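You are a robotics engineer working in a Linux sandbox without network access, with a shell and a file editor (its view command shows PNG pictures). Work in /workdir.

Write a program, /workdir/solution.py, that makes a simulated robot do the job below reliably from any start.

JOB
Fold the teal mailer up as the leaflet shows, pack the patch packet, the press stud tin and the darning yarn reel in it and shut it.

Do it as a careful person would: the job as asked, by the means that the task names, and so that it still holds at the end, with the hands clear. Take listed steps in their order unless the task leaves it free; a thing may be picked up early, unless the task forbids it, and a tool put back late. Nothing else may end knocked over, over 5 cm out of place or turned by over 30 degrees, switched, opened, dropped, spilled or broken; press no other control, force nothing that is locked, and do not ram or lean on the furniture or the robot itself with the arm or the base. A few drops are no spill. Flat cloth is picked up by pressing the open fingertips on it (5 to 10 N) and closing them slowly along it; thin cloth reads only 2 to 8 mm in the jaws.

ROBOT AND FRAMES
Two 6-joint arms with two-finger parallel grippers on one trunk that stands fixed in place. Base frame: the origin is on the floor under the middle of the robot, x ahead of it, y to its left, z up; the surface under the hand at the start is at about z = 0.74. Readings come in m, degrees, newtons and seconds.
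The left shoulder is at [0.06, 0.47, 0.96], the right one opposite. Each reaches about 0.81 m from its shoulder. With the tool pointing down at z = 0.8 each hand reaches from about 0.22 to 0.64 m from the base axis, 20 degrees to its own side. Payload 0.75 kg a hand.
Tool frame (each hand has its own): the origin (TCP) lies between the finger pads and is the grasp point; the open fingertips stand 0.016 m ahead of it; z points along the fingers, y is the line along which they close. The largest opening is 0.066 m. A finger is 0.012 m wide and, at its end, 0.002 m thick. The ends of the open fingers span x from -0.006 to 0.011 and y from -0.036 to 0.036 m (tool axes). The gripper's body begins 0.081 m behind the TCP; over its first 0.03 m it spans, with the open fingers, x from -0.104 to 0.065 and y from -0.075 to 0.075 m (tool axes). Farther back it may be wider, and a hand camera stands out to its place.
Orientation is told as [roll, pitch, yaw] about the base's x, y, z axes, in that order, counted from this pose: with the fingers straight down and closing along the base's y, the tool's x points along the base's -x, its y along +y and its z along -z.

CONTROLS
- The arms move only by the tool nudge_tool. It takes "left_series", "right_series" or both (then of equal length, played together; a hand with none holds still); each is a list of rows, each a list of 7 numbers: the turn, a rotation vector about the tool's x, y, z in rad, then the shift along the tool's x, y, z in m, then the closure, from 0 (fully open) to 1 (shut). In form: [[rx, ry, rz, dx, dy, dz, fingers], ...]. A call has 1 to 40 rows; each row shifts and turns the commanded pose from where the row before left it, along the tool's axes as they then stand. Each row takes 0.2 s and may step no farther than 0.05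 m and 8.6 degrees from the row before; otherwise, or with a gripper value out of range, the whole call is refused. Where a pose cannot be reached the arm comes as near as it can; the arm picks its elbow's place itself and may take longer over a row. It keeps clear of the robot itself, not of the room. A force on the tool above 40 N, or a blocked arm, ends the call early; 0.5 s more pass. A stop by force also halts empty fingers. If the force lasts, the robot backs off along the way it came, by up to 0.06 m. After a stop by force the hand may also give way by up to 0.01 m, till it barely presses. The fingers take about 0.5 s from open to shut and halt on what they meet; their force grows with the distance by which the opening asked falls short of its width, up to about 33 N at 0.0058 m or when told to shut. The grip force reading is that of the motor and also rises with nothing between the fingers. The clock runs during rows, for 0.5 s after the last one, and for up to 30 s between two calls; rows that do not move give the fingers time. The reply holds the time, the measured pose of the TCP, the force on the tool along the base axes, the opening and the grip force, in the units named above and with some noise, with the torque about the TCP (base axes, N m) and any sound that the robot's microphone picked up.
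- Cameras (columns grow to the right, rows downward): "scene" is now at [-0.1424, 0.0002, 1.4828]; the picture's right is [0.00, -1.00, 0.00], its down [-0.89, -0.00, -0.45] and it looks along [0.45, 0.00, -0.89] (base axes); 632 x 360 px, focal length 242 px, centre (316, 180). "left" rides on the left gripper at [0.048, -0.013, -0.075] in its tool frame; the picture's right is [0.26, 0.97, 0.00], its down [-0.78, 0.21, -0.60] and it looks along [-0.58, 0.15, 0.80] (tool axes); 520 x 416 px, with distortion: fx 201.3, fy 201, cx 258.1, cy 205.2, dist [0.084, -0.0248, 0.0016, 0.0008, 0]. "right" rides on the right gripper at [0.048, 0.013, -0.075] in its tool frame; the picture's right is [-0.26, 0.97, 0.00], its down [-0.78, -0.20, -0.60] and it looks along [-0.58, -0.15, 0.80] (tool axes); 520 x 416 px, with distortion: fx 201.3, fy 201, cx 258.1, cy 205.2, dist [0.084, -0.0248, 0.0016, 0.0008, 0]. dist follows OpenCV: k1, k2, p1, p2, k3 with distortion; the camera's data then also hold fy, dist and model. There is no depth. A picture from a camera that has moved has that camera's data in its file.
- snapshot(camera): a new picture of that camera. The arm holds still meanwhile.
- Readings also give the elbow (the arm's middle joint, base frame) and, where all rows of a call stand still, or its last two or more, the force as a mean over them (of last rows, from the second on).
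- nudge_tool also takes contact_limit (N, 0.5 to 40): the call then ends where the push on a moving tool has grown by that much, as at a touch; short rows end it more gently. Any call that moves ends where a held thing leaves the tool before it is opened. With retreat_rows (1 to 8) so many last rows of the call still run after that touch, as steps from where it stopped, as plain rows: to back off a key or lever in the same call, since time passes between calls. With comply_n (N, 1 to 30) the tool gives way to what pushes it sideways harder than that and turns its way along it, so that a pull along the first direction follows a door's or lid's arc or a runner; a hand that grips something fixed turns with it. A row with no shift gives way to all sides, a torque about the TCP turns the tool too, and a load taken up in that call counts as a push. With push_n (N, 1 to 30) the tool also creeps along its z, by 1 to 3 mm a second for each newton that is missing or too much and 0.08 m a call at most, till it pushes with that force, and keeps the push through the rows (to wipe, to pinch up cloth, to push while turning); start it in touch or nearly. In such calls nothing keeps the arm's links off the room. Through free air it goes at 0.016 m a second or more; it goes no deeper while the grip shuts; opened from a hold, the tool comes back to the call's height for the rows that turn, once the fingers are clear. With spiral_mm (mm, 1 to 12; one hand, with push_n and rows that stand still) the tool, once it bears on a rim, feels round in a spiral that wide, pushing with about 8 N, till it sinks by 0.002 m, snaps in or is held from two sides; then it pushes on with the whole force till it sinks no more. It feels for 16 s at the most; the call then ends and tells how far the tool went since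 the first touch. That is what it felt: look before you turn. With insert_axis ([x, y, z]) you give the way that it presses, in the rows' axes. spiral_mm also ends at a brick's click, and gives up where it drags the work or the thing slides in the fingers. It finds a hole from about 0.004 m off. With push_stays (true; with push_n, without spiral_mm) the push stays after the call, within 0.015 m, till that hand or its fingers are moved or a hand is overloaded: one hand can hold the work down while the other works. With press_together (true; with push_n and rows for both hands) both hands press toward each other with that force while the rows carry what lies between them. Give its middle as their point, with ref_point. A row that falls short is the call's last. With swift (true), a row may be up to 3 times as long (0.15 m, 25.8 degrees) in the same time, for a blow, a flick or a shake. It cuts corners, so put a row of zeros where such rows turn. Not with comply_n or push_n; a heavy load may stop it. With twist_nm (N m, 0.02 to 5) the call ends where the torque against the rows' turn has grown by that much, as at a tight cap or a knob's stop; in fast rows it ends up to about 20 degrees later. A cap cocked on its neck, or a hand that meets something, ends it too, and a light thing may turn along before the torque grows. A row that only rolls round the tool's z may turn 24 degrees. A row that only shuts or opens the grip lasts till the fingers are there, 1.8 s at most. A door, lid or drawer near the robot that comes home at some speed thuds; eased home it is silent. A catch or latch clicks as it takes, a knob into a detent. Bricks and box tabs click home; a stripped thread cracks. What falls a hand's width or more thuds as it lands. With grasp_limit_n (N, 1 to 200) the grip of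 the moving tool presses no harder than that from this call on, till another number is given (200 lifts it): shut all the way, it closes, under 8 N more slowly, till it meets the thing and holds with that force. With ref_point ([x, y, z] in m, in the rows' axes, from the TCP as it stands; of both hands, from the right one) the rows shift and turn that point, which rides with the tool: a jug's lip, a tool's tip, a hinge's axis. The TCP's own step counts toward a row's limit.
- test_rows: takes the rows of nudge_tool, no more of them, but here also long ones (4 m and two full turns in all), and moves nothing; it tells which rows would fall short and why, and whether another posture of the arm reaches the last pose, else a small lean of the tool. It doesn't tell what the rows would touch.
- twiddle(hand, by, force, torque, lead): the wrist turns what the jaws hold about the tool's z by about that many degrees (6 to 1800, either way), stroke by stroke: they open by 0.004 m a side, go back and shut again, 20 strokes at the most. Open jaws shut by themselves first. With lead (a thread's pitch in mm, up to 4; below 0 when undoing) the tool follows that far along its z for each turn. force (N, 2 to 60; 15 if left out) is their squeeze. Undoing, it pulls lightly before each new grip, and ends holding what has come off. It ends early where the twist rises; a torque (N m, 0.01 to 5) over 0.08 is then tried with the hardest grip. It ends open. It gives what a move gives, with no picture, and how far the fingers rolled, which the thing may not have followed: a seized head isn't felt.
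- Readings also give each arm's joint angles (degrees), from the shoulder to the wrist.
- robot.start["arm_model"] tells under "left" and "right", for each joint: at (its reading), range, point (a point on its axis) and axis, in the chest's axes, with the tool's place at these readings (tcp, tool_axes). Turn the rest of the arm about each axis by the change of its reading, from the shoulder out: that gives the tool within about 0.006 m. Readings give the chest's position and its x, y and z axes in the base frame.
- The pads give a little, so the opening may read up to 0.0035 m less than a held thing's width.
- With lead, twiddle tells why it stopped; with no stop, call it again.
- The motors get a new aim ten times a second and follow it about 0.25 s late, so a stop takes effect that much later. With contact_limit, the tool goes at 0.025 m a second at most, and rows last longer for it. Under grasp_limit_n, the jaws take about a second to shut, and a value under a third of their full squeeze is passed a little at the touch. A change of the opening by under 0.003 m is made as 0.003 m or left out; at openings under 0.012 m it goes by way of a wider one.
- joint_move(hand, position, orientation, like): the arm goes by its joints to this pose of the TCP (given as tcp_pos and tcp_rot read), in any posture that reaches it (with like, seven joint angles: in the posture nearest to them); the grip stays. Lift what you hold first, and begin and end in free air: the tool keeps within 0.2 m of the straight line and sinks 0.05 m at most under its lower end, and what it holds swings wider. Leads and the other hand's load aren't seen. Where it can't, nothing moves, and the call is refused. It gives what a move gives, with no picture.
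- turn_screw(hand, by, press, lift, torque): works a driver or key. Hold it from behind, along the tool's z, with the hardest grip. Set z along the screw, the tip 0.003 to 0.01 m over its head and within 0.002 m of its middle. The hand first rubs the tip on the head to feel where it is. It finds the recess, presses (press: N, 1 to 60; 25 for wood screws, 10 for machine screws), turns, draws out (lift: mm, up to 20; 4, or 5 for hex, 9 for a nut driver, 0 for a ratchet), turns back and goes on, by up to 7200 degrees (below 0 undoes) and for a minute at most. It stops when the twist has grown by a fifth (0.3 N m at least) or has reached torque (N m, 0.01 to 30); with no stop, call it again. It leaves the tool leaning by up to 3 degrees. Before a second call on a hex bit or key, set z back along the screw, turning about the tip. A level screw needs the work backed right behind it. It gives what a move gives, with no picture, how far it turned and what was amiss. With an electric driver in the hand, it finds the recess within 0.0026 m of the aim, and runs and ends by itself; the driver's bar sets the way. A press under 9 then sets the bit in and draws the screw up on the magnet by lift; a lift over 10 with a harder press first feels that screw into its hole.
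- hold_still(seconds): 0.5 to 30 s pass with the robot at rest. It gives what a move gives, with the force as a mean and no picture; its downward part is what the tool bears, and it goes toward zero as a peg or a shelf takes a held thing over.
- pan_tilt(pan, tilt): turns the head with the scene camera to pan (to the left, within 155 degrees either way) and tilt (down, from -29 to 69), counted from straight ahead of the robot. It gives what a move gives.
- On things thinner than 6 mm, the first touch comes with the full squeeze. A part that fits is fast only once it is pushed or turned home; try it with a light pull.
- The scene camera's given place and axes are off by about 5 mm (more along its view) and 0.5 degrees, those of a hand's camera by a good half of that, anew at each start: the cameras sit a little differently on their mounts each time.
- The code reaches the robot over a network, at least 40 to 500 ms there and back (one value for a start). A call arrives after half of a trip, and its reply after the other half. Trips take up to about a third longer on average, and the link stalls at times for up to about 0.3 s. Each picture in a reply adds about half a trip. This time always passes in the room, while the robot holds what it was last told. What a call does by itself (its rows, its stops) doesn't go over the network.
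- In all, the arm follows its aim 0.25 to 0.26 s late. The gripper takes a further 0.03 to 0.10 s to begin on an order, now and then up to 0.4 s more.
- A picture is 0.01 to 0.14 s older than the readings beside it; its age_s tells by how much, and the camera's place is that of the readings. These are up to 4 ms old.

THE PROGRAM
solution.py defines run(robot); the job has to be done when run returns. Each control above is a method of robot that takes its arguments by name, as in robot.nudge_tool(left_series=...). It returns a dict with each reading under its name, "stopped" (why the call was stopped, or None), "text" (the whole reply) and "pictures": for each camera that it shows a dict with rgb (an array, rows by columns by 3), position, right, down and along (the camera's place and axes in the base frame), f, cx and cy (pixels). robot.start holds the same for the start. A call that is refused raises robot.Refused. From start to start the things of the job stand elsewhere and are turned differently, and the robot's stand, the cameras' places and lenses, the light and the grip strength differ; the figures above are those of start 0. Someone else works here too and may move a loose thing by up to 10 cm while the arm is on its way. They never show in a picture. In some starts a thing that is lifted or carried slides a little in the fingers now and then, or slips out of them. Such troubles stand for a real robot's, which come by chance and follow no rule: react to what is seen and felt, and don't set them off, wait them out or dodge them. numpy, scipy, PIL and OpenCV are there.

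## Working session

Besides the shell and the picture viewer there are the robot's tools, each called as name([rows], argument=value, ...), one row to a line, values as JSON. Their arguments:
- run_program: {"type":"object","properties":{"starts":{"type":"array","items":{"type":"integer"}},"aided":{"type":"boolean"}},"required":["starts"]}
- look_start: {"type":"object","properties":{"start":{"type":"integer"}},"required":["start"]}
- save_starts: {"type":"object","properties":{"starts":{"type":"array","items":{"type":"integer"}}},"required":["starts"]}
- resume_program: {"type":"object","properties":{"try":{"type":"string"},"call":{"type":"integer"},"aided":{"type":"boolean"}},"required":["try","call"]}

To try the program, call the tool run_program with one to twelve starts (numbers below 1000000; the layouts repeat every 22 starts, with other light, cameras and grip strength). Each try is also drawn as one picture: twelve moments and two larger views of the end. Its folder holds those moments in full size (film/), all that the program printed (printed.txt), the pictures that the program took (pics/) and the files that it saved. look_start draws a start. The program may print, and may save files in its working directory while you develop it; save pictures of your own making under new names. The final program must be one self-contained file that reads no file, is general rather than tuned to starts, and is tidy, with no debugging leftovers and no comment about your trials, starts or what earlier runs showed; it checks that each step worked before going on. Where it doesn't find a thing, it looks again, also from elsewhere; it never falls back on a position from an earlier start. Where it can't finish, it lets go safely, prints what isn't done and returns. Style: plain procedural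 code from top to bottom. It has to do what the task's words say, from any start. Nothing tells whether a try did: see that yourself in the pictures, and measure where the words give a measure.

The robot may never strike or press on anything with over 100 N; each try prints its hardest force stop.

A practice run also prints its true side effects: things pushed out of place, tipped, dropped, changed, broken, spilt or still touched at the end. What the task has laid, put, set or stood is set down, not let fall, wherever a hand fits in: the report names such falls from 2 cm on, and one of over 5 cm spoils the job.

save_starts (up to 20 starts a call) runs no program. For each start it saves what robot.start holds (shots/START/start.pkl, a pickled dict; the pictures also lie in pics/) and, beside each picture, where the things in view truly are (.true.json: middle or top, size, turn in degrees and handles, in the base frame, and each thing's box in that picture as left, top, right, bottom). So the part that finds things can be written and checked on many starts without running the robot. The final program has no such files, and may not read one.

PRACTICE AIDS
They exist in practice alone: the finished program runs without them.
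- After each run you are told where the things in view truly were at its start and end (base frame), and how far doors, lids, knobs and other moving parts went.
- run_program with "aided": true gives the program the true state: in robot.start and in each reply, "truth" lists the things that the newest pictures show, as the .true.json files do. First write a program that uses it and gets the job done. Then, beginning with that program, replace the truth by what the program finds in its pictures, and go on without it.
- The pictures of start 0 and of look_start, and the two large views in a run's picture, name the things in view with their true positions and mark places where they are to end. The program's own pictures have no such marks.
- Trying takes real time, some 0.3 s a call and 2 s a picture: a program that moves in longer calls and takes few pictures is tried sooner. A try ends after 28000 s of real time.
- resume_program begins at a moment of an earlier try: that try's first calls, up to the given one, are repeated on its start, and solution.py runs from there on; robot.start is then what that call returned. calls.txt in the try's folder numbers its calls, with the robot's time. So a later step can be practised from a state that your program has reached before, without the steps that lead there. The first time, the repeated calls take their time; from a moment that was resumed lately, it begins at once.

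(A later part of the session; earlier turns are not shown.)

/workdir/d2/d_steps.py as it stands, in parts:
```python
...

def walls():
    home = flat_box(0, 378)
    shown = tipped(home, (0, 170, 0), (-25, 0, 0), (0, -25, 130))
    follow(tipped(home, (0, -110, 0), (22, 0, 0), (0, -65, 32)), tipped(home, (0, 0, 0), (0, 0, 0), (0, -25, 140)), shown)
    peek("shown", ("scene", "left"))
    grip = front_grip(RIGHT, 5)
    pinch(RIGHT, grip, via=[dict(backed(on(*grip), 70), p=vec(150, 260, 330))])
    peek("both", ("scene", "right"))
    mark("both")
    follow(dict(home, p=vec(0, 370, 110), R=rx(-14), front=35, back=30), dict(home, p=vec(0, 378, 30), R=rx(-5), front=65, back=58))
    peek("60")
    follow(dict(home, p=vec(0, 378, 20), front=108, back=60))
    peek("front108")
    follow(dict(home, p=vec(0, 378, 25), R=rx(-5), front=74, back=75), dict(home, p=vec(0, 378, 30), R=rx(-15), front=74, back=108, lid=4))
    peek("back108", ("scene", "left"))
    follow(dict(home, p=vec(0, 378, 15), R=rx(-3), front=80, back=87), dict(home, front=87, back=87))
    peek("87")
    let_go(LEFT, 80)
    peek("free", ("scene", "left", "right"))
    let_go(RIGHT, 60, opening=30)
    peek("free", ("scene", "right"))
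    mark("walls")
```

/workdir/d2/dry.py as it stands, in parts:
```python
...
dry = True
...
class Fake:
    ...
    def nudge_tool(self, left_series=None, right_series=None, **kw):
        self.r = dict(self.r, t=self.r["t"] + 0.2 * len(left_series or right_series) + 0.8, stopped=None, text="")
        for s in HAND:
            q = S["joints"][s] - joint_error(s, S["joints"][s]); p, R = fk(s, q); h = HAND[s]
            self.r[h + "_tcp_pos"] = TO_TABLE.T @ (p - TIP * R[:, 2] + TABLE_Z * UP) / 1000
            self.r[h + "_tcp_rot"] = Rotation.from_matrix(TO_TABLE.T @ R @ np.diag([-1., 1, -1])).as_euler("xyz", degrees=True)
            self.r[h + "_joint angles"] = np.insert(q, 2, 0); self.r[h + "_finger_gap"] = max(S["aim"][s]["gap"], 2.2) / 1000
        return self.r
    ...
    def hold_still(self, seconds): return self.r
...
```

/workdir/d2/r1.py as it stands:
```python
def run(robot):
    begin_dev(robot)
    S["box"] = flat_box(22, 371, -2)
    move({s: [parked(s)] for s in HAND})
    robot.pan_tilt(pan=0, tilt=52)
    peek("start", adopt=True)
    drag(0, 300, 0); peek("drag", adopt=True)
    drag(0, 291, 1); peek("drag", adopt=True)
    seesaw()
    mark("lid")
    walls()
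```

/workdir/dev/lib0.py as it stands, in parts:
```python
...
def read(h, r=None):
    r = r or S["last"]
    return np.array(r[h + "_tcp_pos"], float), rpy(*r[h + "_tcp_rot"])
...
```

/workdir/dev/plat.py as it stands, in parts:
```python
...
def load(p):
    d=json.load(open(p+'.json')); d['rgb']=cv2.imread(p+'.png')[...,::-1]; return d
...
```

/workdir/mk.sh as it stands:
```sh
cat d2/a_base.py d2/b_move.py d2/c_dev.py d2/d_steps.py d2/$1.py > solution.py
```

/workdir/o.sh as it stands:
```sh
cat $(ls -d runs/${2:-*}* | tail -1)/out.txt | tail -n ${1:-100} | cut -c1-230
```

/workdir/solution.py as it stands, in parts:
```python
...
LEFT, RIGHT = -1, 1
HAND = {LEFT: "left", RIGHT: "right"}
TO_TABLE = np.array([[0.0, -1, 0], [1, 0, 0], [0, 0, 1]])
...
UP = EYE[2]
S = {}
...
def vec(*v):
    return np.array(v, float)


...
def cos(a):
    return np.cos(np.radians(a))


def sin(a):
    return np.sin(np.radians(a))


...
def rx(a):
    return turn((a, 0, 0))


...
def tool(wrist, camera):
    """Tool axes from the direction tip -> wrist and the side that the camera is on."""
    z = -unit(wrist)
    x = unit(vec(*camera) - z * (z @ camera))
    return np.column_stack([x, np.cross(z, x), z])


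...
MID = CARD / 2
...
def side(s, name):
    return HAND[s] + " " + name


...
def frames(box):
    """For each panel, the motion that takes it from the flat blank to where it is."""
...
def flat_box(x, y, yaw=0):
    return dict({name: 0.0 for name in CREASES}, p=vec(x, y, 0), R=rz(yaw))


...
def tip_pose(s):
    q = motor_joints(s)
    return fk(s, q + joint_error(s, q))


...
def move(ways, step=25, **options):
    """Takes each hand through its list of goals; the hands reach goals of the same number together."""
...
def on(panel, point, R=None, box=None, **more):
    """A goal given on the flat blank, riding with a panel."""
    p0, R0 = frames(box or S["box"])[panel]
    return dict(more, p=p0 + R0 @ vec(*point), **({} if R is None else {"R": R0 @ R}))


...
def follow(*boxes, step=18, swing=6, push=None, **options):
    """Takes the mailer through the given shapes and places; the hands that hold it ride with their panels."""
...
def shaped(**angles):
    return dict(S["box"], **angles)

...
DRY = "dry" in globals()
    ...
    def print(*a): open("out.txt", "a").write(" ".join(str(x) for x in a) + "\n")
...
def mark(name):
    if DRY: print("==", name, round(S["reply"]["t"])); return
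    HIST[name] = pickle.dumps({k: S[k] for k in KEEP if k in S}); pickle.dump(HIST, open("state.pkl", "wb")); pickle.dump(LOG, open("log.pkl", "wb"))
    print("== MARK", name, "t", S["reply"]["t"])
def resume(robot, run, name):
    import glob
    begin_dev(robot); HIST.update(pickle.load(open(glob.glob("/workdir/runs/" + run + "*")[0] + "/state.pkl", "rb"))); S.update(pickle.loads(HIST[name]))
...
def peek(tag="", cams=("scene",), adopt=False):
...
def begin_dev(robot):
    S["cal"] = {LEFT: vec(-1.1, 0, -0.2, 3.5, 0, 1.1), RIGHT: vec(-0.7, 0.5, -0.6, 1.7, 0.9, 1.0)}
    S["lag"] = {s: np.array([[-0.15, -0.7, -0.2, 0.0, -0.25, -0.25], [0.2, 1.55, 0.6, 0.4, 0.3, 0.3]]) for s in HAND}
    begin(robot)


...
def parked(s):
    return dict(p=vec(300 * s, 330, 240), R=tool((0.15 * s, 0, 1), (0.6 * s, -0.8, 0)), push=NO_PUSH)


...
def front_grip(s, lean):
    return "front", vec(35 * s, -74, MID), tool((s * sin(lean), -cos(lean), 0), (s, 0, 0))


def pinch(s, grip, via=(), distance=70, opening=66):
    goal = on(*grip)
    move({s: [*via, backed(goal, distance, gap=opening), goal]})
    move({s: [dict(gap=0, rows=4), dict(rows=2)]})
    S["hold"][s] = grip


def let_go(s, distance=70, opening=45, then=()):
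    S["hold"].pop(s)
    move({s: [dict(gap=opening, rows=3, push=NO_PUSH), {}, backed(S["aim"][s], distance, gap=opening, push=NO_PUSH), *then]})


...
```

```bash
cd /workdir; sh o.sh
```

```text
start #0 t 2 p [ 21.7 371.2  -0.4] r [-0.  -0.  -1.7] 
drag #1 t 12 p [  5.4 314.    0.6] r [-0.  -0.  -1.8] 
drag #2 t 18 p [  3.5 295.9   0.6] r [ 0.  -0.  -1.1] 
seesaw #3 t 26 p [  3.  288.7  31.5] r [25.4  0.4 -1.1] front=-3
pinched #4 t 30 p [  3.  288.2  32. ] r [26.1  0.3 -1.1] front=-3
     hold left lid dp [ 4.4  1.7 -0.6] dr [-0.2 -0.2 -0. ] gap 2.0 err [4.6 0.8 1.6] F [-3. -5.  6.]
== MARK lid t 37.2
shown #6 t 40 p [ -4.3 363.8 201.5] r [-22.5   0.2  -0.2] front=-3?
     hold left lid dp [ 4.6  3.6 -3.2] dr [-0.3  0.  -0. ] gap 2.0 err [ 0.8 -1.1 -0.5] F [ 3.  8. -1.]
both #8 t 48 p [ -4.3 365.7 207.1] r [-26.2  -0.1  -0.2] 
     hold left lid dp [ 4.4  3.6 -3.4] dr [-0.1  0.4  0.1] gap 2.0 err [ 0.9 -2.4 -2. ] F [1. 4. 0.]
     hold right front dp [ 3.8  5.7 -1.5] dr [0.6 0.1 0.3] gap 2.0 err [-0.8  1.6  2.6] F [12. -2.  1.]
== MARK both t 48.0
60 #9 t 52 p [ -5.9 375.7  36.2] r [-7.8 -0.   0.3] front=59 back=52 lid=9
     hold left lid dp [ 4.7  0.7 -0.9] dr [0.1 0.2 0.1] gap 2.0 err [-2.   5.5 -2.9] F [  4.  19. -12.]
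     hold right front dp [ 5.   8.  -0.9] dr [-2.6 -0.1  0. ] gap 2.2 err [-0.6 -0.4  0.8] F [13. -8.  4.]
front108 #10 t 54 p [ -6.4 377.9  25.4] r [-4.   0.2  0.9] front=102 back=57 lid=7
     hold left lid dp [ 4.5  0.7 -0.3] dr [-0.3 -0.4  0.3] gap 2.0 err [-3.3  5.1 -1.5] F [  4.  18. -11.]
     hold right front dp [ 5.9 11.3  2.3] dr [-1.6  0.3 -0.4] gap 2.0 err [ 0.2 -0.7 -2.3] F [ 18. -16.   2.]
back108 #12 t 57 p [ -5.  377.   33.2] r [-20.5   0.5   0.4] front=68 back=107 lid=10
     hold left lid dp [4.4 4.4 0.9] dr [0.6 0.  0.6] gap 2.0 err [0.2 3.3 3.2] F [ 3. 12. -9.]
     hold right front dp [5.8 9.4 0. ] dr [-0.3  0.3 -1. ] gap 2.0 err [ 1.4  1.  -1.7] F [ 15. -10.  -1.]
87 #13 t 59 p [ -4.2 378.9   4.7] r [-4.8 -0.1  0.5] front=81 back=89 lid=3
     hold left lid dp [4.7 4.3 1.1] dr [ 0.3 -0.2  0.7] gap 2.0 err [-0.1  2.6  4.2] F [-1.  5.  6.]
     hold right front dp [ 6.4  9.3 -0.2] dr [-0.9  0.  -0.5] gap 2.0 err [ 2.7  1.6 -0.1] F [ 15. -10.   2.]
free #16 t 62 p [ -6.6 378.    4.9] r [-5.3 -0.   2.2] front=81 back=47 lid=3?
     hold right front dp [ 6.6 10.1 -0.3] dr [-0.4  1.1 -0.5] gap 2.0 err [ 2.1  2.1 -0.2] F [10. -6.  3.]
free #18 t 64 p [ -8.  388.9   0.2] r [0.1 0.1 2.3] front=52 back=46
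== MARK walls t 64.3
```

```bash
cd /workdir; grep ANG runs/014_start6/out.txt | cut -c1-200 | tail -12; cat runs/016_start6/calls.txt | cut -c1-100 | tail -25
```

```text
   ANG 5 [0.285, 0.001, 0.771] -90.0 25 {'front wall': -2.8}
   ANG 7 [0.281, 0.001, 0.775] -90.0 30 {'front wall': -1.3, 'lid': -0.6}
   ANG 9 [0.282, 0.001, 0.775] -90.0 30 {'lid': -0.7}
   ANG 10 [0.355, 0.001, 0.781] -91.0 20 {'front wall': -0.6}
   ANG 11 [0.361, 0.004, 0.742] -90.0 0 {'left lid wing': 0.8, 'back wall': 44.5, 'right outer wall': 0.8, 'lid': 7.2, 'front wall': 1.3, 'right front ear': 1.4}
   ANG 13 [0.357, 0.006, 0.742] -88.0 0 {'back wall': 68.9, 'right outer wall': 0.8, 'lid': 18.5, 'front wall': 1.3, 'right front ear': 1.4, 'right lid wing': -8.2}
   ANG 14 [0.357, 0.006, 0.741] -87.0 0 {'back wall': 47.4, 'right outer wall': 0.9, 'lid': 7.7, 'front wall': 1.2, 'right front ear': 1.4}
   ANG 15 [0.353, 0.006, 0.741] -83.0 0 {'back wall': 72.7, 'lid': 15.0, 'front wall': 1.1, 'right front ear': 1.3, 'right lid wing': -6.3}
   ANG 16 [0.352, 0.006, 0.741] -83.0 0 {'back wall': 53.6, 'lid': 8.2, 'front wall': 1.1, 'right front ear': 1.3, 'right lid wing': -1.1}
   ANG 17 [0.351, 0.006, 0.741] -80.0 0 {'back wall': 74.7, 'lid': 14.1, 'front wall': 1.1, 'right front ear': 1.2, 'right lid wing': -6.7}
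   ANG 18 [0.351, 0.006, 0.741] -80.0 0 {'lid': 8.0, 'back wall': 52.6, 'front wall': 1.1, 'right front ear': 1.2, 'right lid wing': -1.0}
   ANG 19 [0.351, 0.006, 0.741] -80.0 0 {'lid': 7.9, 'back wall': 52.3, 'front wall': 1.1, 'right front ear': 1.2, 'right lid wing': -1.0}
16 30.0 s snapshot
17 37.2 s nudge_tool
18 40.2 s nudge_tool
19 40.4 s snapshot
20 40.6 s snapshot
21 45.9 s nudge_tool
22 48.0 s nudge_tool
23 48.1 s snapshot
24 48.3 s snapshot
25 51.9 s nudge_tool
26 52.0 s snapshot
27 54.4 s nudge_tool
28 54.5 s snapshot
29 57.2 s nudge_tool
30 57.4 s snapshot
31 57.6 s snapshot
32 59.1 s nudge_tool
33 59.2 s snapshot
34 61.6 s nudge_tool
35 61.7 s snapshot
36 62.0 s snapshot
37 62.2 s snapshot
38 64.3 s nudge_tool
39 64.4 s snapshot
40 64.6 s snapshot
```

View /workdir/runs/016_start6/film.png

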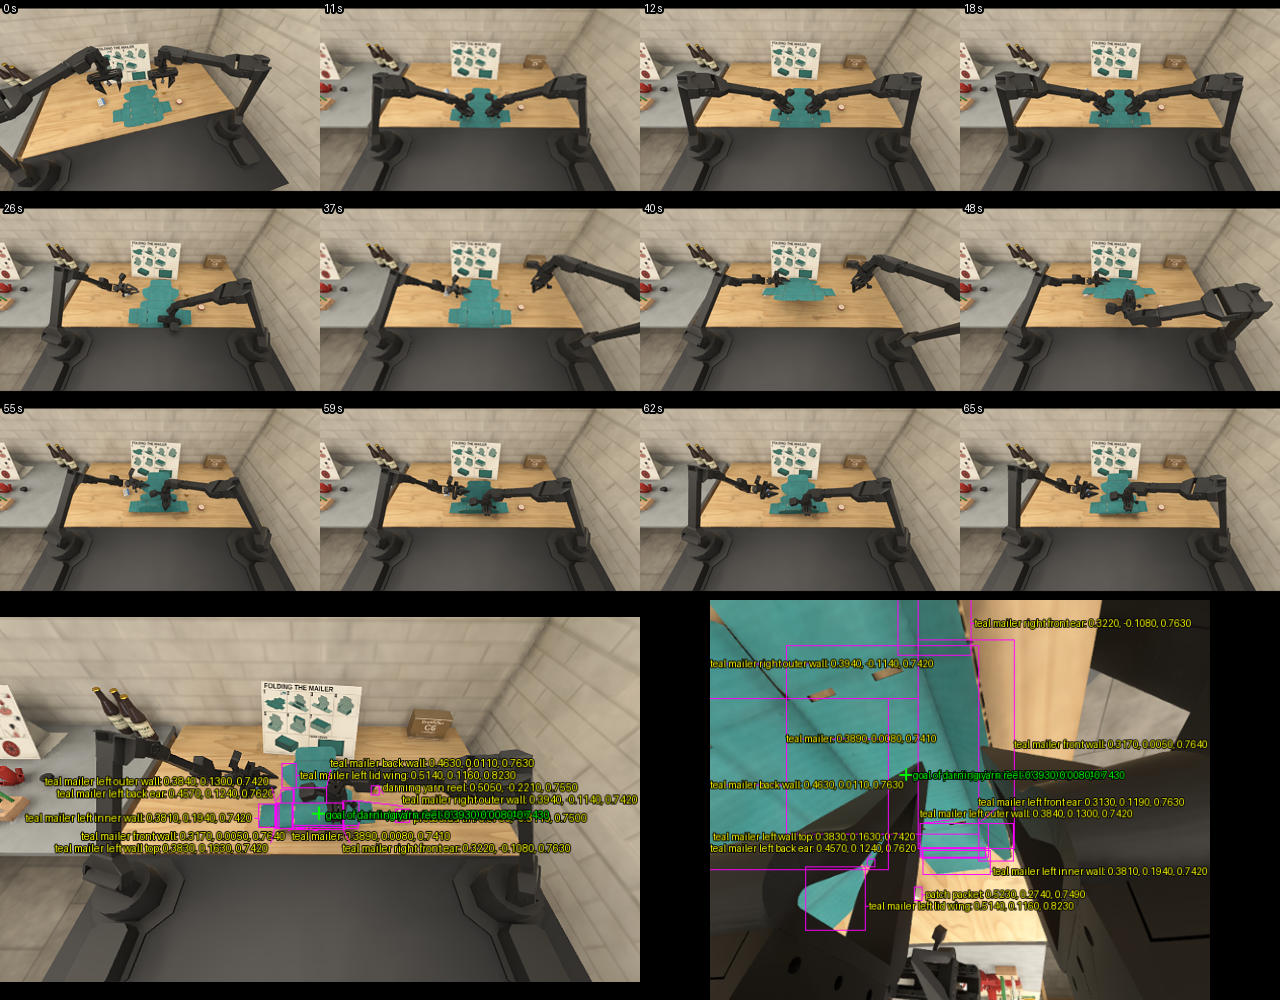

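```bash
cd /workdir
cat > d2/r2.py <<'E'
def run(robot):
    if DRY:
        begin_dev(robot); S.update(pickle.loads(pickle.load(open("runs/016_start6/state.pkl","rb"))["both"]))
    else: resume(robot, "016", "both")
    home = flat_box(0, 378)
    follow(dict(home, p=vec(0, 370, 110), R=rx(-14), front=35, back=30), dict(home, p=vec(0, 378, 20), R=rx(-5), front=62, back=48), dict(home, p=vec(0, 378, 0), front=64, back=50))
    peek("60"); robot.hold_still(seconds=25); peek("60 held")
    let_go(LEFT, 80, then=[dict(p=vec(-220,400,200)), parked(LEFT)]); peek("L free")
    let_go(RIGHT, 60, opening=40); peek("free", adopt=True)
    grip = front_grip(RIGHT, 5)
    Lr = tool((-0.9, -0.1, 1), (-1, 0, 0))
    for top in (0, 140, 172):
        b = S["box"]; S["box"] = dict(b, front=max(b["front"], 62))
        pinch(RIGHT, grip)
        home = dict(flat_box(0, 370), back=b["back"])
        follow(dict(home, front=75, p=vec(0, 370, 0)), dict(home, front=100 if top == 0 else 116), push={RIGHT: (0, 0, -3)})
        peek("folded", adopt=True)
        if top:
            spot = lambda a, off=0, **k: dict(on("front", (-60, -100, -2 - off), box=shaped(front=a), **k), R=Lr)
            a = S["box"]["front"]
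            move({LEFT: [dict(spot(a, 50, gap=0), p=spot(a, 50)["p"] + vec(-60, 0, 60)), spot(a, 25), spot(a, 0, rows=3)]})
            let_go(RIGHT, 60, opening=30, then=[parked(RIGHT)]); peek("L holds")
            move({LEFT: [spot(x) for x in np.linspace(a, top, 8)]}); peek("pressed"); print("F", TO_TABLE @ S["reply"]["left_ft_force"], tip_pose(LEFT)[0] - S["aim"][LEFT]["p"])
            move({LEFT: [spot(x) for x in np.linspace(top, 60, 10)] + [dict(p=spot(60)["p"] + vec(-80, -20, 10)), dict(p=vec(-220, 300, 150)), parked(LEFT)]})
        else:
            follow(shaped(front=70)); let_go(RIGHT, 60, opening=40)
        peek("free", adopt=True)
    robot.hold_still(seconds=20); peek("later")
    mark("end")
E
sh mk.sh r2; python3 d2/dry.py solution.py
```

```text
  f0-14 run:474 Lfing=0(Lwing@13) Ljoint=5(q1=61@2) Rplat=12
  f15-43 let_go:429 Ljoint=8(q1=59@0)
  f44-50 let_go:429 Rplat=11
  f51-54 pinch:422 Rplat=11
  f55-60 pinch:423 Rfing=0(front@3) Rplat=12
  f61-67 run:484 Rplat=19
  f68-73 run:494 Rplat=17
  f74-80 let_go:429 Rplat=17
  f81-84 pinch:422 Rplat=17
  f85-90 pinch:423 Rfing=0(front@3) Rplat=17
  f99-120 run:489 Lfing=-2(front@21)
  f121-140 let_go:429 Rfing=4(front@0)
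  f141-148 run:491 Lfing=-7(front@7)
F [-0.8 -0.4  0.2] [-0.1  0.2 -0.1]
  f149-181 run:492 Lfing=-7(front@0) Lplat=11
  f182-197 pinch:422 Rfing=2(base@15)
  f198-203 pinch:423 Rfing=0(front@3)
  f218-239 run:489 Lfing=-2(front@21)
  f240-259 let_go:429 Rfing=4(front@0)
  f260-267 run:491 Lbody=14(cam/Lfe@7) Lfing=-7(front@3)
F [-0.8 -0.4  0.2] [-0.1  0.2 -0.1]
  f268-300 run:492 Lbody=14(cam/Lfe@0) Lfing=-6(front@2) Lplat=11
== end 78
```

resume_program(try="016_start6", call=24, aided=true)

```text
start 6: the program ran to its end; ended at 175 s after 39 calls; force stops 0; side effects: none; picture: runs/017_start6/film.png
truly, at the start (base frame, m): teal mailer middle [0.371, -0.022, 0.741], turned -92.0 degrees; patch packet middle [0.523, 0.274, 0.749], turned 18.0 degrees; teal mailer inside top [0.375, -0.022, 0.743], turned -92.0 degrees; press stud tin middle [0.378, -0.311, 0.75], turned -125.0 degrees; darning yarn reel middle [0.505, -0.221, 0.755], turned -123.0 degrees; teal mailer right front ear middle [0.286, -0.133, 0.741], turned to -0.0 degrees (shut 90.0, open 0.0); teal mailer right outer wall middle [0.367, -0.144, 0.741], turned to -0.0 degrees (shut 90.0, open 0.0); teal mailer right wall top middle [0.367, -0.176, 0.741], turned to 0.0 degrees (shut 90.0, open 0.0); teal mailer right inner wall middle [0.366, -0.208, 0.741], turned to 0.0 degrees (shut 90.0, open 0.0); teal mailer left outer wall middle [0.375, 0.101, 0.741], turned to -0.0 degrees (shut 90.0, open 0.0); teal mailer left front ear middle [0.293, 0.094, 0.741], turned to -0.0 degrees (shut 90.0, open 0.0); teal mailer left wall top middle [0.376, 0.133, 0.741], turned to 0.0 degrees (shut 90.0, open 0.0); teal mailer right back ear middle [0.449, -0.138, 0.741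], turned to 0.0 degrees (shut 90.0, open 0.0); teal mailer front wall middle [0.288, -0.019, 0.741], turned to 0.0 degrees (shut 90.0, open 0.0); teal mailer left inner wall middle [0.377, 0.165, 0.741], turned to 0.0 degrees (shut 90.0, open 0.0); teal mailer left back ear middle [0.456, 0.09, 0.741], turned to 0.0 degrees (shut 90.0, open 0.0)
truly, at the end (base frame, m): teal mailer middle [0.425, -0.008, 0.757], turned -103.0 degrees; patch packet middle [0.523, 0.274, 0.749], turned 18.0 degrees; teal mailer inside top [0.429, -0.009, 0.757], turned -103.0 degrees; press stud tin middle [0.378, -0.311, 0.75], turned -125.0 degrees; darning yarn reel middle [0.505, -0.221, 0.755], turned -123.0 degrees; teal mailer right inner wall middle [0.382, -0.19, 0.757], turned to -0.0 degrees (shut 90.0, open 0.0); teal mailer right front ear middle [0.345, -0.106, 0.799], turned to 0.2 degrees (shut 90.0, open 0.0); teal mailer left front ear middle [0.397, 0.115, 0.799], turned to -0.3 degrees (shut 90.0, open 0.0); teal mailer right wall top middle [0.389, -0.159, 0.757], turned to -0.1 degrees (shut 90.0, open 0.0); teal mailer right outer wall middle [0.397, -0.127, 0.757], turned to 0.1 degrees (shut 90.0, open 0.0); teal mailer left inner wall middle [0.468, 0.174, 0.757], turned to -0.1 degrees (shut 90.0, open 0.0); teal mailer left wall top middle [0.46, 0.143, 0.757], turned to -0.1 degrees (shut 90.0, open 0.0); teal mailer left outer wall middle [0.453, 0.111, 0.757], turned to 0.2 degrees (shut 90.0, open 0.0); teal mailer right back ear middle [0.476, -0.137, 0.742], turned to -0.0 degrees (shut 90.0, open 0.0); teal mailer front wall middle [0.371, 0.005, 0.8], turned to 67.0 degrees (shut 90.0, open 0.0); teal mailer right lid wing middle [0.56, -0.146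, 0.742], turned to 0.0 degrees (shut 90.0, open 0.0)
truly, parts that move: teal mailer right front ear turns from 90 (shut) to 0 (open) degrees: -0 at the start, -0 to 0.2 on the way, 0.2 at the end; teal mailer right outer wall turns from 90 (shut) to 0 (open) degrees: -0 at the start, -0 to 0.5 on the way, 0.1 at the end; teal mailer right wall top turns from 90 (shut) to 0 (open) degrees: 0 at the start, -0.1 to 0 on the way, -0.1 at the end; teal mailer right inner wall turns from 90 (shut) to 0 (open) degrees: 0 at the start, 0 to 0 on the way, -0 at the end; teal mailer left outer wall turns from 90 (shut) to 0 (open) degrees: -0 at the start, -0 to 0.8 on the way, 0.2 at the end; teal mailer left front ear turns from 90 (shut) to 0 (open) degrees: -0 at the start, -0.3 to -0 on the way, -0.3 at the end; teal mailer left wall top turns from 90 (shut) to 0 (open) degrees: 0 at the start, -0.1 to 0 on the way, -0.1 at the end; teal mailer right back ear turns from 90 (shut) to 0 (open) degrees: 0 at the start, 0 to 0 on the way, -0 at the end
```

```bash
cd /workdir; sh o.sh | grep -v "hold "
```

```text
60 #0 t 52 p [ -6.8 375.1   6.7] r [-0.8  0.   0.4] front=60 back=40 lid=11
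60 held #1 t 52 p [ -4.4 374.3   5.6] r [2.1 0.2 0.3] front=64 back=40 lid=8
L free #2 t 85 p [ -6.7 373.6   2.3] r [-2.2 -0.   2.2] front=60 back=13
free #3 t 87 p [ -7.3 378.6  13. ] r [-13.5  -0.3   2.4] front=36 back=14
folded #4 t 93 p [ -0.3 377.4   0. ] r [-0.   0.   0.2] front=94 back=16
free #5 t 98 p [ -2.8 388.   14.8] r [-15.5  -0.    0.4] front=47 back=16
folded #6 t 104 p [  1.  372.    0.1] r [-0.2  0.   1. ] front=113 back=17
L holds #7 t 114 p [  5.9 404.8   2.3] r [-2.4  0.2 -8.4] front=68 back=17
pressed #8 t 116 p [  6.8 420.5   0.4] r [ -0.1   0.  -14.4] front=66 back=16
F [-7.6 -8.9  5.9] [ 1.3 -0.5  1.1]
free #9 t 124 p [  7.1 423.   15.5] r [-15.9   2.  -14.3] front=65 back=16?
folded #10 t 133 p [  3.2 371.3   0.3] r [-0.1 -0.   1.2] front=114 back=16
L holds #11 t 143 p [  7.3 405.1  15.4] r [-16.    1.   -7.2] front=67 back=16
pressed #12 t 146 p [  7.9 423.7  12.6] r [-13.3   1.5 -13.2] front=67 back=16
F [-6.1 -7.9  7.3] [2.8 0.1 2.9]
free #13 t 154 p [  7.9 424.5  15.5] r [-15.9   1.8 -13.2] front=67 back=16?
later #14 t 154 p [  7.9 424.5  15.5] r [-15.9   1.8 -13.2] front=67 back=16?
== MARK end t 153.6
```

```bash
cd /workdir
tail -3 runs/017_start6/calls.txt; cat > d2/r3.py <<'E'
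def run(robot):
    if DRY:
        begin_dev(robot); S.update(pickle.loads(pickle.load(open("runs/017_start6/state.pkl","rb"))["end"]))
    else: resume(robot, "017", "end")
    S["box"] = dict(flat_box(8, 424, -13), front=67, back=16)
    Lr = tool((-0.8, 0.0, 1), (-1, -0.5, 0)); Rr = tool((0.7, -0.3, 1), (1, -0.5, 0))
    move({LEFT: [on("base", (-50, 35, 100), Lr, gap=0), on("base", (-25, 35, 20)), on("base", (-25, 35, 1), rows=3), dict(push=-9 * UP, rows=2)]})
    peek("pressed", adopt=True)
    spot = lambda a, off=0, **k: dict(on("front", (10, -92, -2 - off), box=shaped(front=a), **k), R=S["box"]["R"] @ Rr)
    move({RIGHT: [dict(spot(62, 20, gap=0), p=spot(62, 20)["p"] + vec(20, -30, 90)), dict(p=spot(62, 20)["p"] + vec(0, -15, 15)), spot(62, 0, rows=2)]})
    for top, hold in ((135, 6), (155, 6), (178, 0), (178, 10)):
        move({RIGHT: [spot(x) for x in np.arange(62, top + 1, (top - 62) / 10)]}); peek("pushed"); print("   F", TO_TABLE @ S["reply"]["right_ft_force"], tip_pose(RIGHT)[0] - S["aim"][RIGHT]["p"])
        if hold: robot.hold_still(seconds=hold)
        move({RIGHT: [spot(x) for x in np.linspace(top, 62, 8)] + [spot(62, 10)]}); peek("free", adopt=True)
    robot.hold_still(seconds=20); peek("later")
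    mark("end")
E
sh mk.sh r3; python3 d2/dry.py solution.py
```

```text
61 153.7 s snapshot
62 174.4 s hold_still
63 174.6 s snapshot
  f0-22 run:475 Lbody=16(rail/Lbe@20) Lfing=-1(base@20)
  f23-41 run:478 Rfing=-6(front@18) Rq4=6
  f42-52 run:480 Rbody=7(cam/Rfe@10) Rfing=-6(front@0) Rq4=6
   F [-0.8  0.7 -0.5] [-0.   0.   0.1]
  f53-61 run:482 Rbody=7(cam/Rfe@0) Rfing=-6(front@7) Rq4=5
  f62-72 run:480 Rbody=-0(cam/Rfe@10) Rfing=-6(front@0) Rq4=5
   F [-0.8  0.7 -0.5] [-0.   0.   0.1]
  f73-81 run:482 Rbody=-0(cam/Rfe@0) Rfing=-6(front@7) Rq4=5
  f82-92 run:480 Rbody=-11(cam/Rfe@10) Rfing=-6(front@0) Rq4=4
   F [-0.8  0.7 -0.5] [-0.   0.   0.1]
  f93-101 run:482 Rbody=-11(cam/Rfe@0) Rfing=-6(front@7) Rq4=4
  f102-112 run:480 Rbody=-11(cam/Rfe@10) Rfing=-6(front@0) Rq4=4
   F [-0.8  0.7 -0.5] [-0.   0.   0.1]
  f113-121 run:482 Rbody=-11(cam/Rfe@0) Rfing=-6(front@7) Rq4=4
== end 32
```

```bash
cd /workdir; sed -i 's/Rr = tool((0.7, -0.3, 1), (1, -0.5, 0))/Rr = tool((0.3, -0.15, 1), (1, -0.2, 0))/; s/(10, -92, -2 - off)/(25, -92, -2 - off)/' d2/r3.py; sh mk.sh r3; python3 d2/dry.py solution.py | head -20
```

```text
  f0-22 run:475 Lbody=16(rail/Lbe@20) Lfing=-1(base@20)
  f23-40 run:478 Rfing=-4(front@17)
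  f41-51 run:480 Rfing=-4(front@1)
   F [-0.8  0.7 -0.5] [-0.1  0.   0.1]
  f52-60 run:482 Rfing=-5(front@6)
  f61-71 run:480 hands=19(@10) Rfing=-5(front@1)
   F [-0.8  0.7 -0.5] [-0.1  0.   0.1]
  f72-80 run:482 hands=19(@0) Rfing=-5(front@6)
  f81-91 run:480 hands=14(@10) Rbody=12(cam/Rfe@10) Rfing=-5(front@1)
   F [-0.8  0.7 -0.5] [-0.1  0.1  0.1]
  f92-100 run:482 hands=14(@0) Rbody=12(cam/Rfe@0) Rfing=-4(front@7)
  f101-111 run:480 hands=14(@10) Rbody=12(cam/Rfe@10) Rfing=-5(front@1)
   F [-0.8  0.7 -0.5] [-0.1  0.1  0.1]
  f112-120 run:482 hands=14(@0) Rbody=12(cam/Rfe@0) Rfing=-4(front@7)
== end 32
```

resume_program(try="017_start6", call=63, aided=true)

```text
start 6: the program ran to its end; ended at 253 s after 24 calls; force stops 0; side effects: mk box is still touched; picture: runs/018_start6/film.png
truly, at the start (base frame, m): teal mailer middle [0.371, -0.022, 0.741], turned -92.0 degrees; patch packet middle [0.523, 0.274, 0.749], turned 18.0 degrees; teal mailer inside top [0.375, -0.022, 0.743], turned -92.0 degrees; press stud tin middle [0.378, -0.311, 0.75], turned -125.0 degrees; darning yarn reel middle [0.505, -0.221, 0.755], turned -123.0 degrees; teal mailer right front ear middle [0.286, -0.133, 0.741], turned to -0.0 degrees (shut 90.0, open 0.0); teal mailer right outer wall middle [0.367, -0.144, 0.741], turned to -0.0 degrees (shut 90.0, open 0.0); teal mailer right wall top middle [0.367, -0.176, 0.741], turned to 0.0 degrees (shut 90.0, open 0.0); teal mailer right inner wall middle [0.366, -0.208, 0.741], turned to 0.0 degrees (shut 90.0, open 0.0); teal mailer left outer wall middle [0.375, 0.101, 0.741], turned to -0.0 degrees (shut 90.0, open 0.0); teal mailer left front ear middle [0.293, 0.094, 0.741], turned to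 -0.0 degrees (shut 90.0, open 0.0); teal mailer left wall top middle [0.376, 0.133, 0.741], turned to 0.0 degrees (shut 90.0, open 0.0); teal mailer right back ear middle [0.449, -0.138, 0.741], turned to 0.0 degrees (shut 90.0, open 0.0); teal mailer front wall middle [0.288, -0.019, 0.741], turned to 0.0 degrees (shut 90.0, open 0.0); teal mailer left inner wall middle [0.377, 0.165, 0.741], turned to 0.0 degrees (shut 90.0, open 0.0); teal mailer left back ear middle [0.456, 0.09, 0.741], turned to 0.0 degrees (shut 90.0, open 0.0)
truly, at the end (base frame, m): teal mailer middle [0.429, -0.006, 0.741], turned -103.0 degrees; patch packet middle [0.523, 0.274, 0.749], turned 18.0 degrees; teal mailer inside top [0.433, -0.007, 0.743], turned -103.0 degrees; press stud tin middle [0.378, -0.311, 0.75], turned -125.0 degrees; teal mailer front wall middle [0.379, 0.006, 0.77], turned to 95.2 degrees (shut 90.0, open 0.0); teal mailer back wall middle [0.508, -0.024, 0.75], turned to 16.8 degrees (shut 90.0, open 0.0); teal mailer right front ear middle [0.339, -0.095, 0.77], turned to -41.2 degrees (shut 90.0, open 0.0); teal mailer left outer wall middle [0.457, 0.114, 0.742], turned to 0.4 degrees (shut 90.0, open 0.0); teal mailer left front ear middle [0.388, 0.115, 0.77], turned to -41.2 degrees (shut 90.0, open 0.0); teal mailer left wall top middle [0.464, 0.145, 0.742], turned to -0.1 degrees (shut 90.0, open 0.0); teal mailer right outer wall middle [0.401, -0.125, 0.742], turned to 0.3 degrees (shut 90.0, open 0.0); teal mailer lid middle [0.584, -0.042, 0.773], turned to -0.4 degrees (shut 90.0, open 0.0); teal mailer left lid wing middle [0.609, 0.058, 0.773], turned to 0.4 degrees (shut 90.0, open 0.0); teal mailer left inner wall middle [0.472, 0.176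, 0.742], turned to -0.1 degrees (shut 90.0, open 0.0); teal mailer right back ear middle [0.481, -0.135, 0.749], turned to -0.0 degrees (shut 90.0, open 0.0); teal mailer right inner wall middle [0.386, -0.187, 0.742], turned to -0.0 degrees (shut 90.0, open 0.0)
truly, parts that move: teal mailer right front ear turns from 90 (shut) to 0 (open) degrees: -0 at the start, -73.4 to 0.2 on the way, -41.2 at the end; teal mailer right outer wall turns from 90 (shut) to 0 (open) degrees: -0 at the start, -0 to 0.5 on the way, 0.3 at the end; teal mailer right wall top turns from 90 (shut) to 0 (open) degrees: 0 at the start, -0.1 to 0 on the way, -0 at the end; teal mailer right inner wall turns from 90 (shut) to 0 (open) degrees: 0 at the start, 0 to 0 on the way, -0 at the end; teal mailer left outer wall turns from 90 (shut) to 0 (open) degrees: -0 at the start, -0 to 0.8 on the way, 0.4 at the end; teal mailer left front ear turns from 90 (shut) to 0 (open) degrees: -0 at the start, -73.4 to -0 on the way, -41.2 at the end; teal mailer left wall top turns from 90 (shut) to 0 (open) degrees: 0 at the start, -0.1 to 0 on the way, -0.1 at the end; teal mailer right back ear turns from 90 (shut) to 0 (open) degrees: 0 at the start, 0 to 0 on the way, -0 at the end
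```

```bash
cd /workdir; sh o.sh | grep -v "hold "
```

```text
pressed #0 t 180 p [  7.6 422.5   0.2] r [  0.    0.  -13.2] front=67 back=17
pushed #1 t 187 p [  7.6 422.6   0.1] r [  0.1  -0.  -13.3] front=124 back=17
   F [ 8.8 -9.6  5.3] [-5.5 -2.6  2. ]
free #2 t 197 p [  7.6 422.6   0.2] r [  0.   -0.  -13.2] front=74 back=17
pushed #3 t 200 p [  7.6 422.7   0.3] r [ -0.    0.  -13.2] front=139 back=17 Lfe=-7 Rfe=-6
   F [ 14.1 -15.   10.6] [-4.2 -2.8  6.1]
free #4 t 209 p [  7.6 422.9   0.3] r [  0.    0.  -13.3] front=84 back=17
pushed #5 t 212 p [  6.3 426.6   0.3] r [ -0.2   0.  -13.3] front=146 back=17 Lfe=-22 Rfe=-22
   F [ 18.3 -19.   23.2] [-8.1 -1.1 16.4]
free #6 t 215 p [  6.4 426.6   0.2] r [ -0.1   0.  -13.3] front=85 back=17 Lfe=-12 Rfe=-12
pushed #7 t 218 p [  5.6 428.6   0.1] r [ -0.1   0.  -13.3] front=149 back=17 Lfe=-34 Rfe=-34
   F [ 19.5 -19.   23.6] [-6.6 -1.1 14.3]
free #8 t 232 p [  5.5 428.9  -0. ] r [  0.    0.  -13.3] front=95 back=17 Lfe=-41 Rfe=-41
later #9 t 232 p [  5.6 428.9  -0. ] r [  0.    0.  -13.3] front=95 back=17 Lfe=-41 Rfe=-41
== MARK end t 231.7
```

```bash
cd /workdir
python3 - <<'E'
s=open('d2/d_steps.py').read()
a=s.index("def walls")
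s=s[:a]+'''def note_hold(s):
    panel = S["hold"][s][0]
    p0, R0 = frames(S["box"])[panel]
    p, R = tip_pose(s)
    local = R0.T @ (p - p0)
    S["hold"][s] = (panel, vec(local[0], local[1], MID), S["hold"][s][2])


def holder_grip(s):
    return "front", vec(58 * s, -76, MID), tool((s * sin(38), -cos(38), 0), (s, 0, 0))


def walls():
    home = flat_box(0, 378)
    peek("both", adopt=True)
    for s in HAND:
        note_hold(s)
    pitched = lambda y, z, a, **k: dict(home, p=vec(0, y, z), R=rx(-a), **k)
    follow(pitched(368, 150, 32, front=6, back=50), pitched(378, 100, 43, front=10, back=120), pitched(378, 100, 43, front=10, back=146))
    S["robot"].hold_still(seconds=4)
    peek("back146", ("scene", "right"))
    follow(pitched(378, 70, 25, front=40, back=85), pitched(378, 25, 5, front=80, back=85), dict(home, p=vec(0, 378, 2), front=89, back=86))
    peek("89")
    let_go(LEFT, 80, opening=60)
    peek("free", ("scene", "left"))
    S["hold"].pop(RIGHT)
    move({RIGHT: [dict(gap=9, rows=3)]})
    peek("loose", adopt=True)
    S["box"]["front"] = 89
    grip = holder_grip(RIGHT)
    move({RIGHT: [on(*grip), dict(gap=0, rows=3), dict(rows=2)]})
    S["hold"][RIGHT] = grip
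    peek("holder", ("scene", "right"), adopt=True)
    mark("walls")


def ear(s, wall):
    """Pushes an ear round its crease until it nearly lies on its wall."""
    f = 1 if wall == "back" else -1
    name = side(s, wall + " ear")
    def spot(angle, off=0, reach=32, **more):
        box = shaped(**{name: angle, wall: 90})
        yaw = -f * np.interp(angle, (0, 90, 160), (-5, 5, 16))
        R = tool((s * cos(yaw) * sin(58), sin(yaw) * sin(58), cos(58)), (0, 0, -1))
        return dict(on(name, (s * (90 + reach), f * 86, -4 - off), box=box), R=S["box"]["R"] @ R, **more)
    start = S["box"][name] - 4
    ready = spot(min(start, 60), 16, gap=0)
    move({s: [dict(ready, p=ready["p"] + vec(70 * s, 0, 45)), ready] + [spot(a) for a in np.linspace(start, 172 if f > 0 else 160, 13)]})
    S["robot"].hold_still(seconds=3.5)
    peek("pushed " + name, ("scene", HAND[s]))
    S["box"][name] = 96
    away = spot(90, 15)
    move({s: [spot(a) for a in (140, 120, 100)] + [away, dict(p=away["p"] + vec(70 * s, 0, 50))]})
    peek("free", ("scene", HAND[s]), adopt=True)
'''
open('d2/d_steps.py','w').write(s)
E
cat >> d2/c_dev.py <<'E'
def start_from(robot, run, name):
    resume(robot, run, name)
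    if DRY: robot.nudge_tool(left_series=[0]); S["reply"] = robot.r
E
cat > d2/r4.py <<'E'
def run(robot):
    start_from(robot, "016", "both")
    walls()
    ear(LEFT, "back")
    ear(LEFT, "front")
    mark("ears")
E
sh mk.sh r4; python3 d2/dry.py solution.py
```

```text
  f0-22 walls:468 Lbody=8(cam/Linner@22) Lfing=0(Lwing@22) Ljoint=7(q1=60@0)
  f23-36 walls:471 Lbody=13(cam/Ltop@0) Lfing=0(Lwing@8)
  f45-47 walls:476 Rfing=0(front@0)
  f48-57 walls:480 Rfing=0(Rfe@6) Rjump=-1(@4)
== walls 17
  f58-78 ear:497 Lbody=5(rail/Lwing@20) Lfing=-4(Lbe@8)
  f79-86 ear:502 Lbody=13(rail/Lwing@0) Lfing=-5(Lbe@0)
  f87-108 ear:497 Lbody=-1(rail/Lwing@19) Lfing=-2(Lfe@11) Ljoint=3(q5=-166@8)
  f109-116 ear:502 Lbody=-1(rail/Lwing@0) Lfing=-5(Lfe@0)
== ears 32
```

```bash
cd /workdir; sed -i 's/(-5, 5, 16))/(-5, 5, 18 if f > 0 else 4))/; s/sin(58), sin(yaw) \* sin(58), cos(58)/sin(62), sin(yaw) * sin(62), cos(62)/' d2/d_steps.py; sh mk.sh r4; python3 d2/dry.py solution.py | tail -5
```

```text
  f58-78 ear:497 Lbody=8(rail/Lfe@20) Lfing=-4(Lbe@8) Ltable=20
  f79-86 ear:502 Lbody=11(cam/Linner@3) Lfing=-5(Lbe@0) Ltable=20
  f87-108 ear:497 Lbody=9(rail/Lwing@19) Lfing=-2(Lfe@11) Ltable=20 Ljoint=-0(q5=-170@8)
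  f109-116 ear:502 Lbody=10(rail/Lwing@0) Lfing=-4(Lfe@0) Ltable=20
== ears 32
```

resume_program(try="016_start6", call=24, aided=true)

```text
start 6: the program ran to its end; ended at 96 s after 29 calls; force stops 0; side effects: mk box front is still touched; picture: runs/019_start6/film.png
truly, at the start (base frame, m): teal mailer middle [0.371, -0.022, 0.741], turned -92.0 degrees; patch packet middle [0.523, 0.274, 0.749], turned 18.0 degrees; teal mailer inside top [0.375, -0.022, 0.743], turned -92.0 degrees; press stud tin middle [0.378, -0.311, 0.75], turned -125.0 degrees; darning yarn reel middle [0.505, -0.221, 0.755], turned -123.0 degrees; teal mailer right front ear middle [0.286, -0.133, 0.741], turned to -0.0 degrees (shut 90.0, open 0.0); teal mailer right outer wall middle [0.367, -0.144, 0.741], turned to -0.0 degrees (shut 90.0, open 0.0); teal mailer right wall top middle [0.367, -0.176, 0.741], turned to 0.0 degrees (shut 90.0, open 0.0); teal mailer right inner wall middle [0.366, -0.208, 0.741], turned to 0.0 degrees (shut 90.0, open 0.0); teal mailer left outer wall middle [0.375, 0.101, 0.741], turned to -0.0 degrees (shut 90.0, open 0.0); teal mailer left front ear middle [0.293, 0.094, 0.741], turned to -0.0 degrees (shut 90.0, open 0.0); teal mailer left wall top middle [0.376, 0.133, 0.741], turned to 0.0 degrees (shut 90.0, open 0.0); teal mailer right back ear middle [0.449, -0.138, 0.741], turned to 0.0 degrees (shut 90.0, open 0.0); teal mailer front wall middle [0.288, -0.019, 0.741], turned to 0.0 degrees (shut 90.0, open 0.0); teal mailer left inner wall middle [0.377, 0.165, 0.741], turned to 0.0 degrees (shut 90.0, open 0.0); teal mailer left back ear middle [0.456, 0.09, 0.741], turned to 0.0 degrees (shut 90.0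, open 0.0)
truly, at the end (base frame, m): teal mailer middle [0.388, -0.014, 0.755], turned -90.0 degrees; patch packet middle [0.523, 0.274, 0.749], turned 18.0 degrees; teal mailer inside top [0.392, -0.014, 0.755], turned -90.0 degrees; press stud tin middle [0.378, -0.311, 0.75], turned -125.0 degrees; darning yarn reel middle [0.505, -0.221, 0.755], turned -123.0 degrees; teal mailer front wall middle [0.337, -0.014, 0.796], turned to 77.9 degrees (shut 90.0, open 0.0); teal mailer right front ear middle [0.337, -0.128, 0.795], turned to 0.1 degrees (shut 90.0, open 0.0); teal mailer right outer wall middle [0.389, -0.137, 0.755], turned to 0.6 degrees (shut 90.0, open 0.0); teal mailer left inner wall middle [0.387, 0.173, 0.756], turned to -0.1 degrees (shut 90.0, open 0.0); teal mailer left wall top middle [0.387, 0.141, 0.756], turned to -0.1 degrees (shut 90.0, open 0.0); teal mailer left front ear middle [0.359, 0.079, 0.794], turned to 83.2 degrees (shut 90.0, open 0.0); teal mailer left outer wall middle [0.387, 0.109, 0.755], turned to 0.9 degrees (shut 90.0, open 0.0); teal mailer back wall middle [0.461, -0.013, 0.763], turned to 59.5 degrees (shut 90.0, open 0.0); teal mailer right back ear middle [0.461, -0.127, 0.761], turned to -1.2 degrees (shut 90.0, open 0.0); teal mailer left back ear middle [0.442, 0.08, 0.778], turned to 81.2 degrees (shut 90.0, open 0.0); teal mailer right inner wall middle [0.39, -0.201, 0.756], turned to 0.0 degrees (shut 90.0, open 0.0)
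truly, parts that move: teal mailer right front ear turns from 90 (shut) to 0 (open) degrees: -0 at the start, -0 to 0.2 on the way, 0.1 at the end; teal mailer right outer wall turns from 90 (shut) to 0 (open) degrees: -0 at the start, -0.4 to 2.3 on the way, 0.6 at the end; teal mailer right wall top turns from 90 (shut) to 0 (open) degrees: 0 at the start, 0 to 0.1 on the way, 0.1 at the end; teal mailer right inner wall turns from 90 (shut) to 0 (open) degrees: 0 at the start, 0 to 0 on the way, 0 at the end; teal mailer left outer wall turns from 90 (shut) to 0 (open) degrees: -0 at the start, -0.4 to 0.9 on the way, 0.9 at the end; teal mailer left front ear turns from 90 (shut) to 0 (open) degrees: -0 at the start, -0 to 144.4 on the way, 83.2 at the end; teal mailer left wall top turns from 90 (shut) to 0 (open) degrees: 0 at the start, -0.1 to 0 on the way, -0.1 at the end; teal mailer right back ear turns from 90 (shut) to 0 (open) degrees: 0 at the start, -4.1 to 0 on the way, -1.2 at the end
```

```bash
cd /workdir; sh o.sh
```

```text
both #0 t 48 p [ -4.4 365.7 207.1] r [-26.2  -0.1  -0.2] 
     hold left lid dp [ 4.5  3.4 -3.3] dr [-0.1  0.4  0.1] gap 2.0 err [ 0.8 -2.6 -1.9] F [ 1.  4. -0.]
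     hold right front dp [ 3.9  5.6 -1.6] dr [0.6 0.1 0.3] gap 2.0 err [-0.8  1.6  2.6] F [11. -2.  0.]
back146 #2 t 54 p [ -2.2 376.2 100. ] r [-45.4  -0.1   1.6] front=6 back=138 lid=10 Lbe=-4 Rbe=-4
     hold left lid dp [0.6 2.4 0.1] dr [ 0.5 -0.3  0.8] gap 2.0 err [-1.4  6.   2.8] F [ 6. 14. -9.]
     hold right front dp [-0.2  1.1 -1.5] dr [-0.9  0.3 -1.1] gap 2.0 err [-0.9  0.1 -0.7] F [11. -6.  1.]
89 #3 t 62 p [ -3.1 382.7   4.9] r [-2.2  1.7 -0.2] front=83 back=88 Router=2
     hold left lid dp [-0.1  0.5  1.1] dr [0.3 0.3 2.2] gap 2.0 err [0.8 4.9 3.2] F [-0.  4.  5.]
     hold right front dp [ 3.3  3.9 -0.2] dr [-3.1 -0.2 -1.9] gap 2.2 err [ 0.4  3.9 -0.3] F [ 15. -10.   4.]
free #5 t 66 p [ -4.1 382.5   4.7] r [-2.   1.6  0.3] front=84 back=76 Router=2
     hold right front dp [ 3.1  4.7 -0. ] dr [-2.5  0.1 -1.8] gap 2.2 err [-0.4  4.3 -1.3] F [ 5. -2.  4.]
loose #6 t 68 p [ -2.7 387.2   4.6] r [-4.5  0.   0.3] front=71 back=71
holder #8 t 72 p [ 12.6 386.6  11.7] r [-12.   -0.1   1.2] front=79 back=71
     hold right front dp [-18.2  10.2   1. ] dr [-1.6  0.5  0.4] gap 2.0 err [-2.1  1.1  4. ] F [-7.  5. -7.]
== MARK walls t 71.5
pushed left back ear #10 t 77 p [ 13.6 387.4  12.2] r [-12.7  -0.1   0.7] front=79 back=58 Lbe=141
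     hold right front dp [-18.2  10.7   0.6] dr [-1.2 -0.1  0.4] gap 2.0 err [-1.6  1.4  4.6] F [-5.  4. -5.]
free #12 t 84 p [ 13.6 387.3  12.6] r [-13.1  -0.1   0.7] front=79 back=59 Lbe=81
     hold right front dp [-18.   10.3   1. ] dr [-0.9  0.1  0.5] gap 2.0 err [-1.4  1.9  5.8] F [-3.  4. -4.]
pushed left front ear #14 t 89 p [ 14.2 387.8  13.2] r [-13.5  -0.1   0.4] front=78 back=60 Lfe=144 Lbe=81
     hold right front dp [-18.2  10.6   1.2] dr [-1.3  0.1  0.5] gap 2.0 err [-1.2  2.5  6.5] F [-2.  4. -4.]
free #16 t 96 p [ 13.9 387.7  13.3] r [-13.6  -0.1   0.5] front=78 back=60 Lfe=83 Lbe=81
     hold right front dp [-18.   10.1   1.2] dr [-1.3  0.1  0.6] gap 2.0 err [-1.2  2.4  7.2] F [-1.  3. -2.]
== MARK ears t 95.8
```

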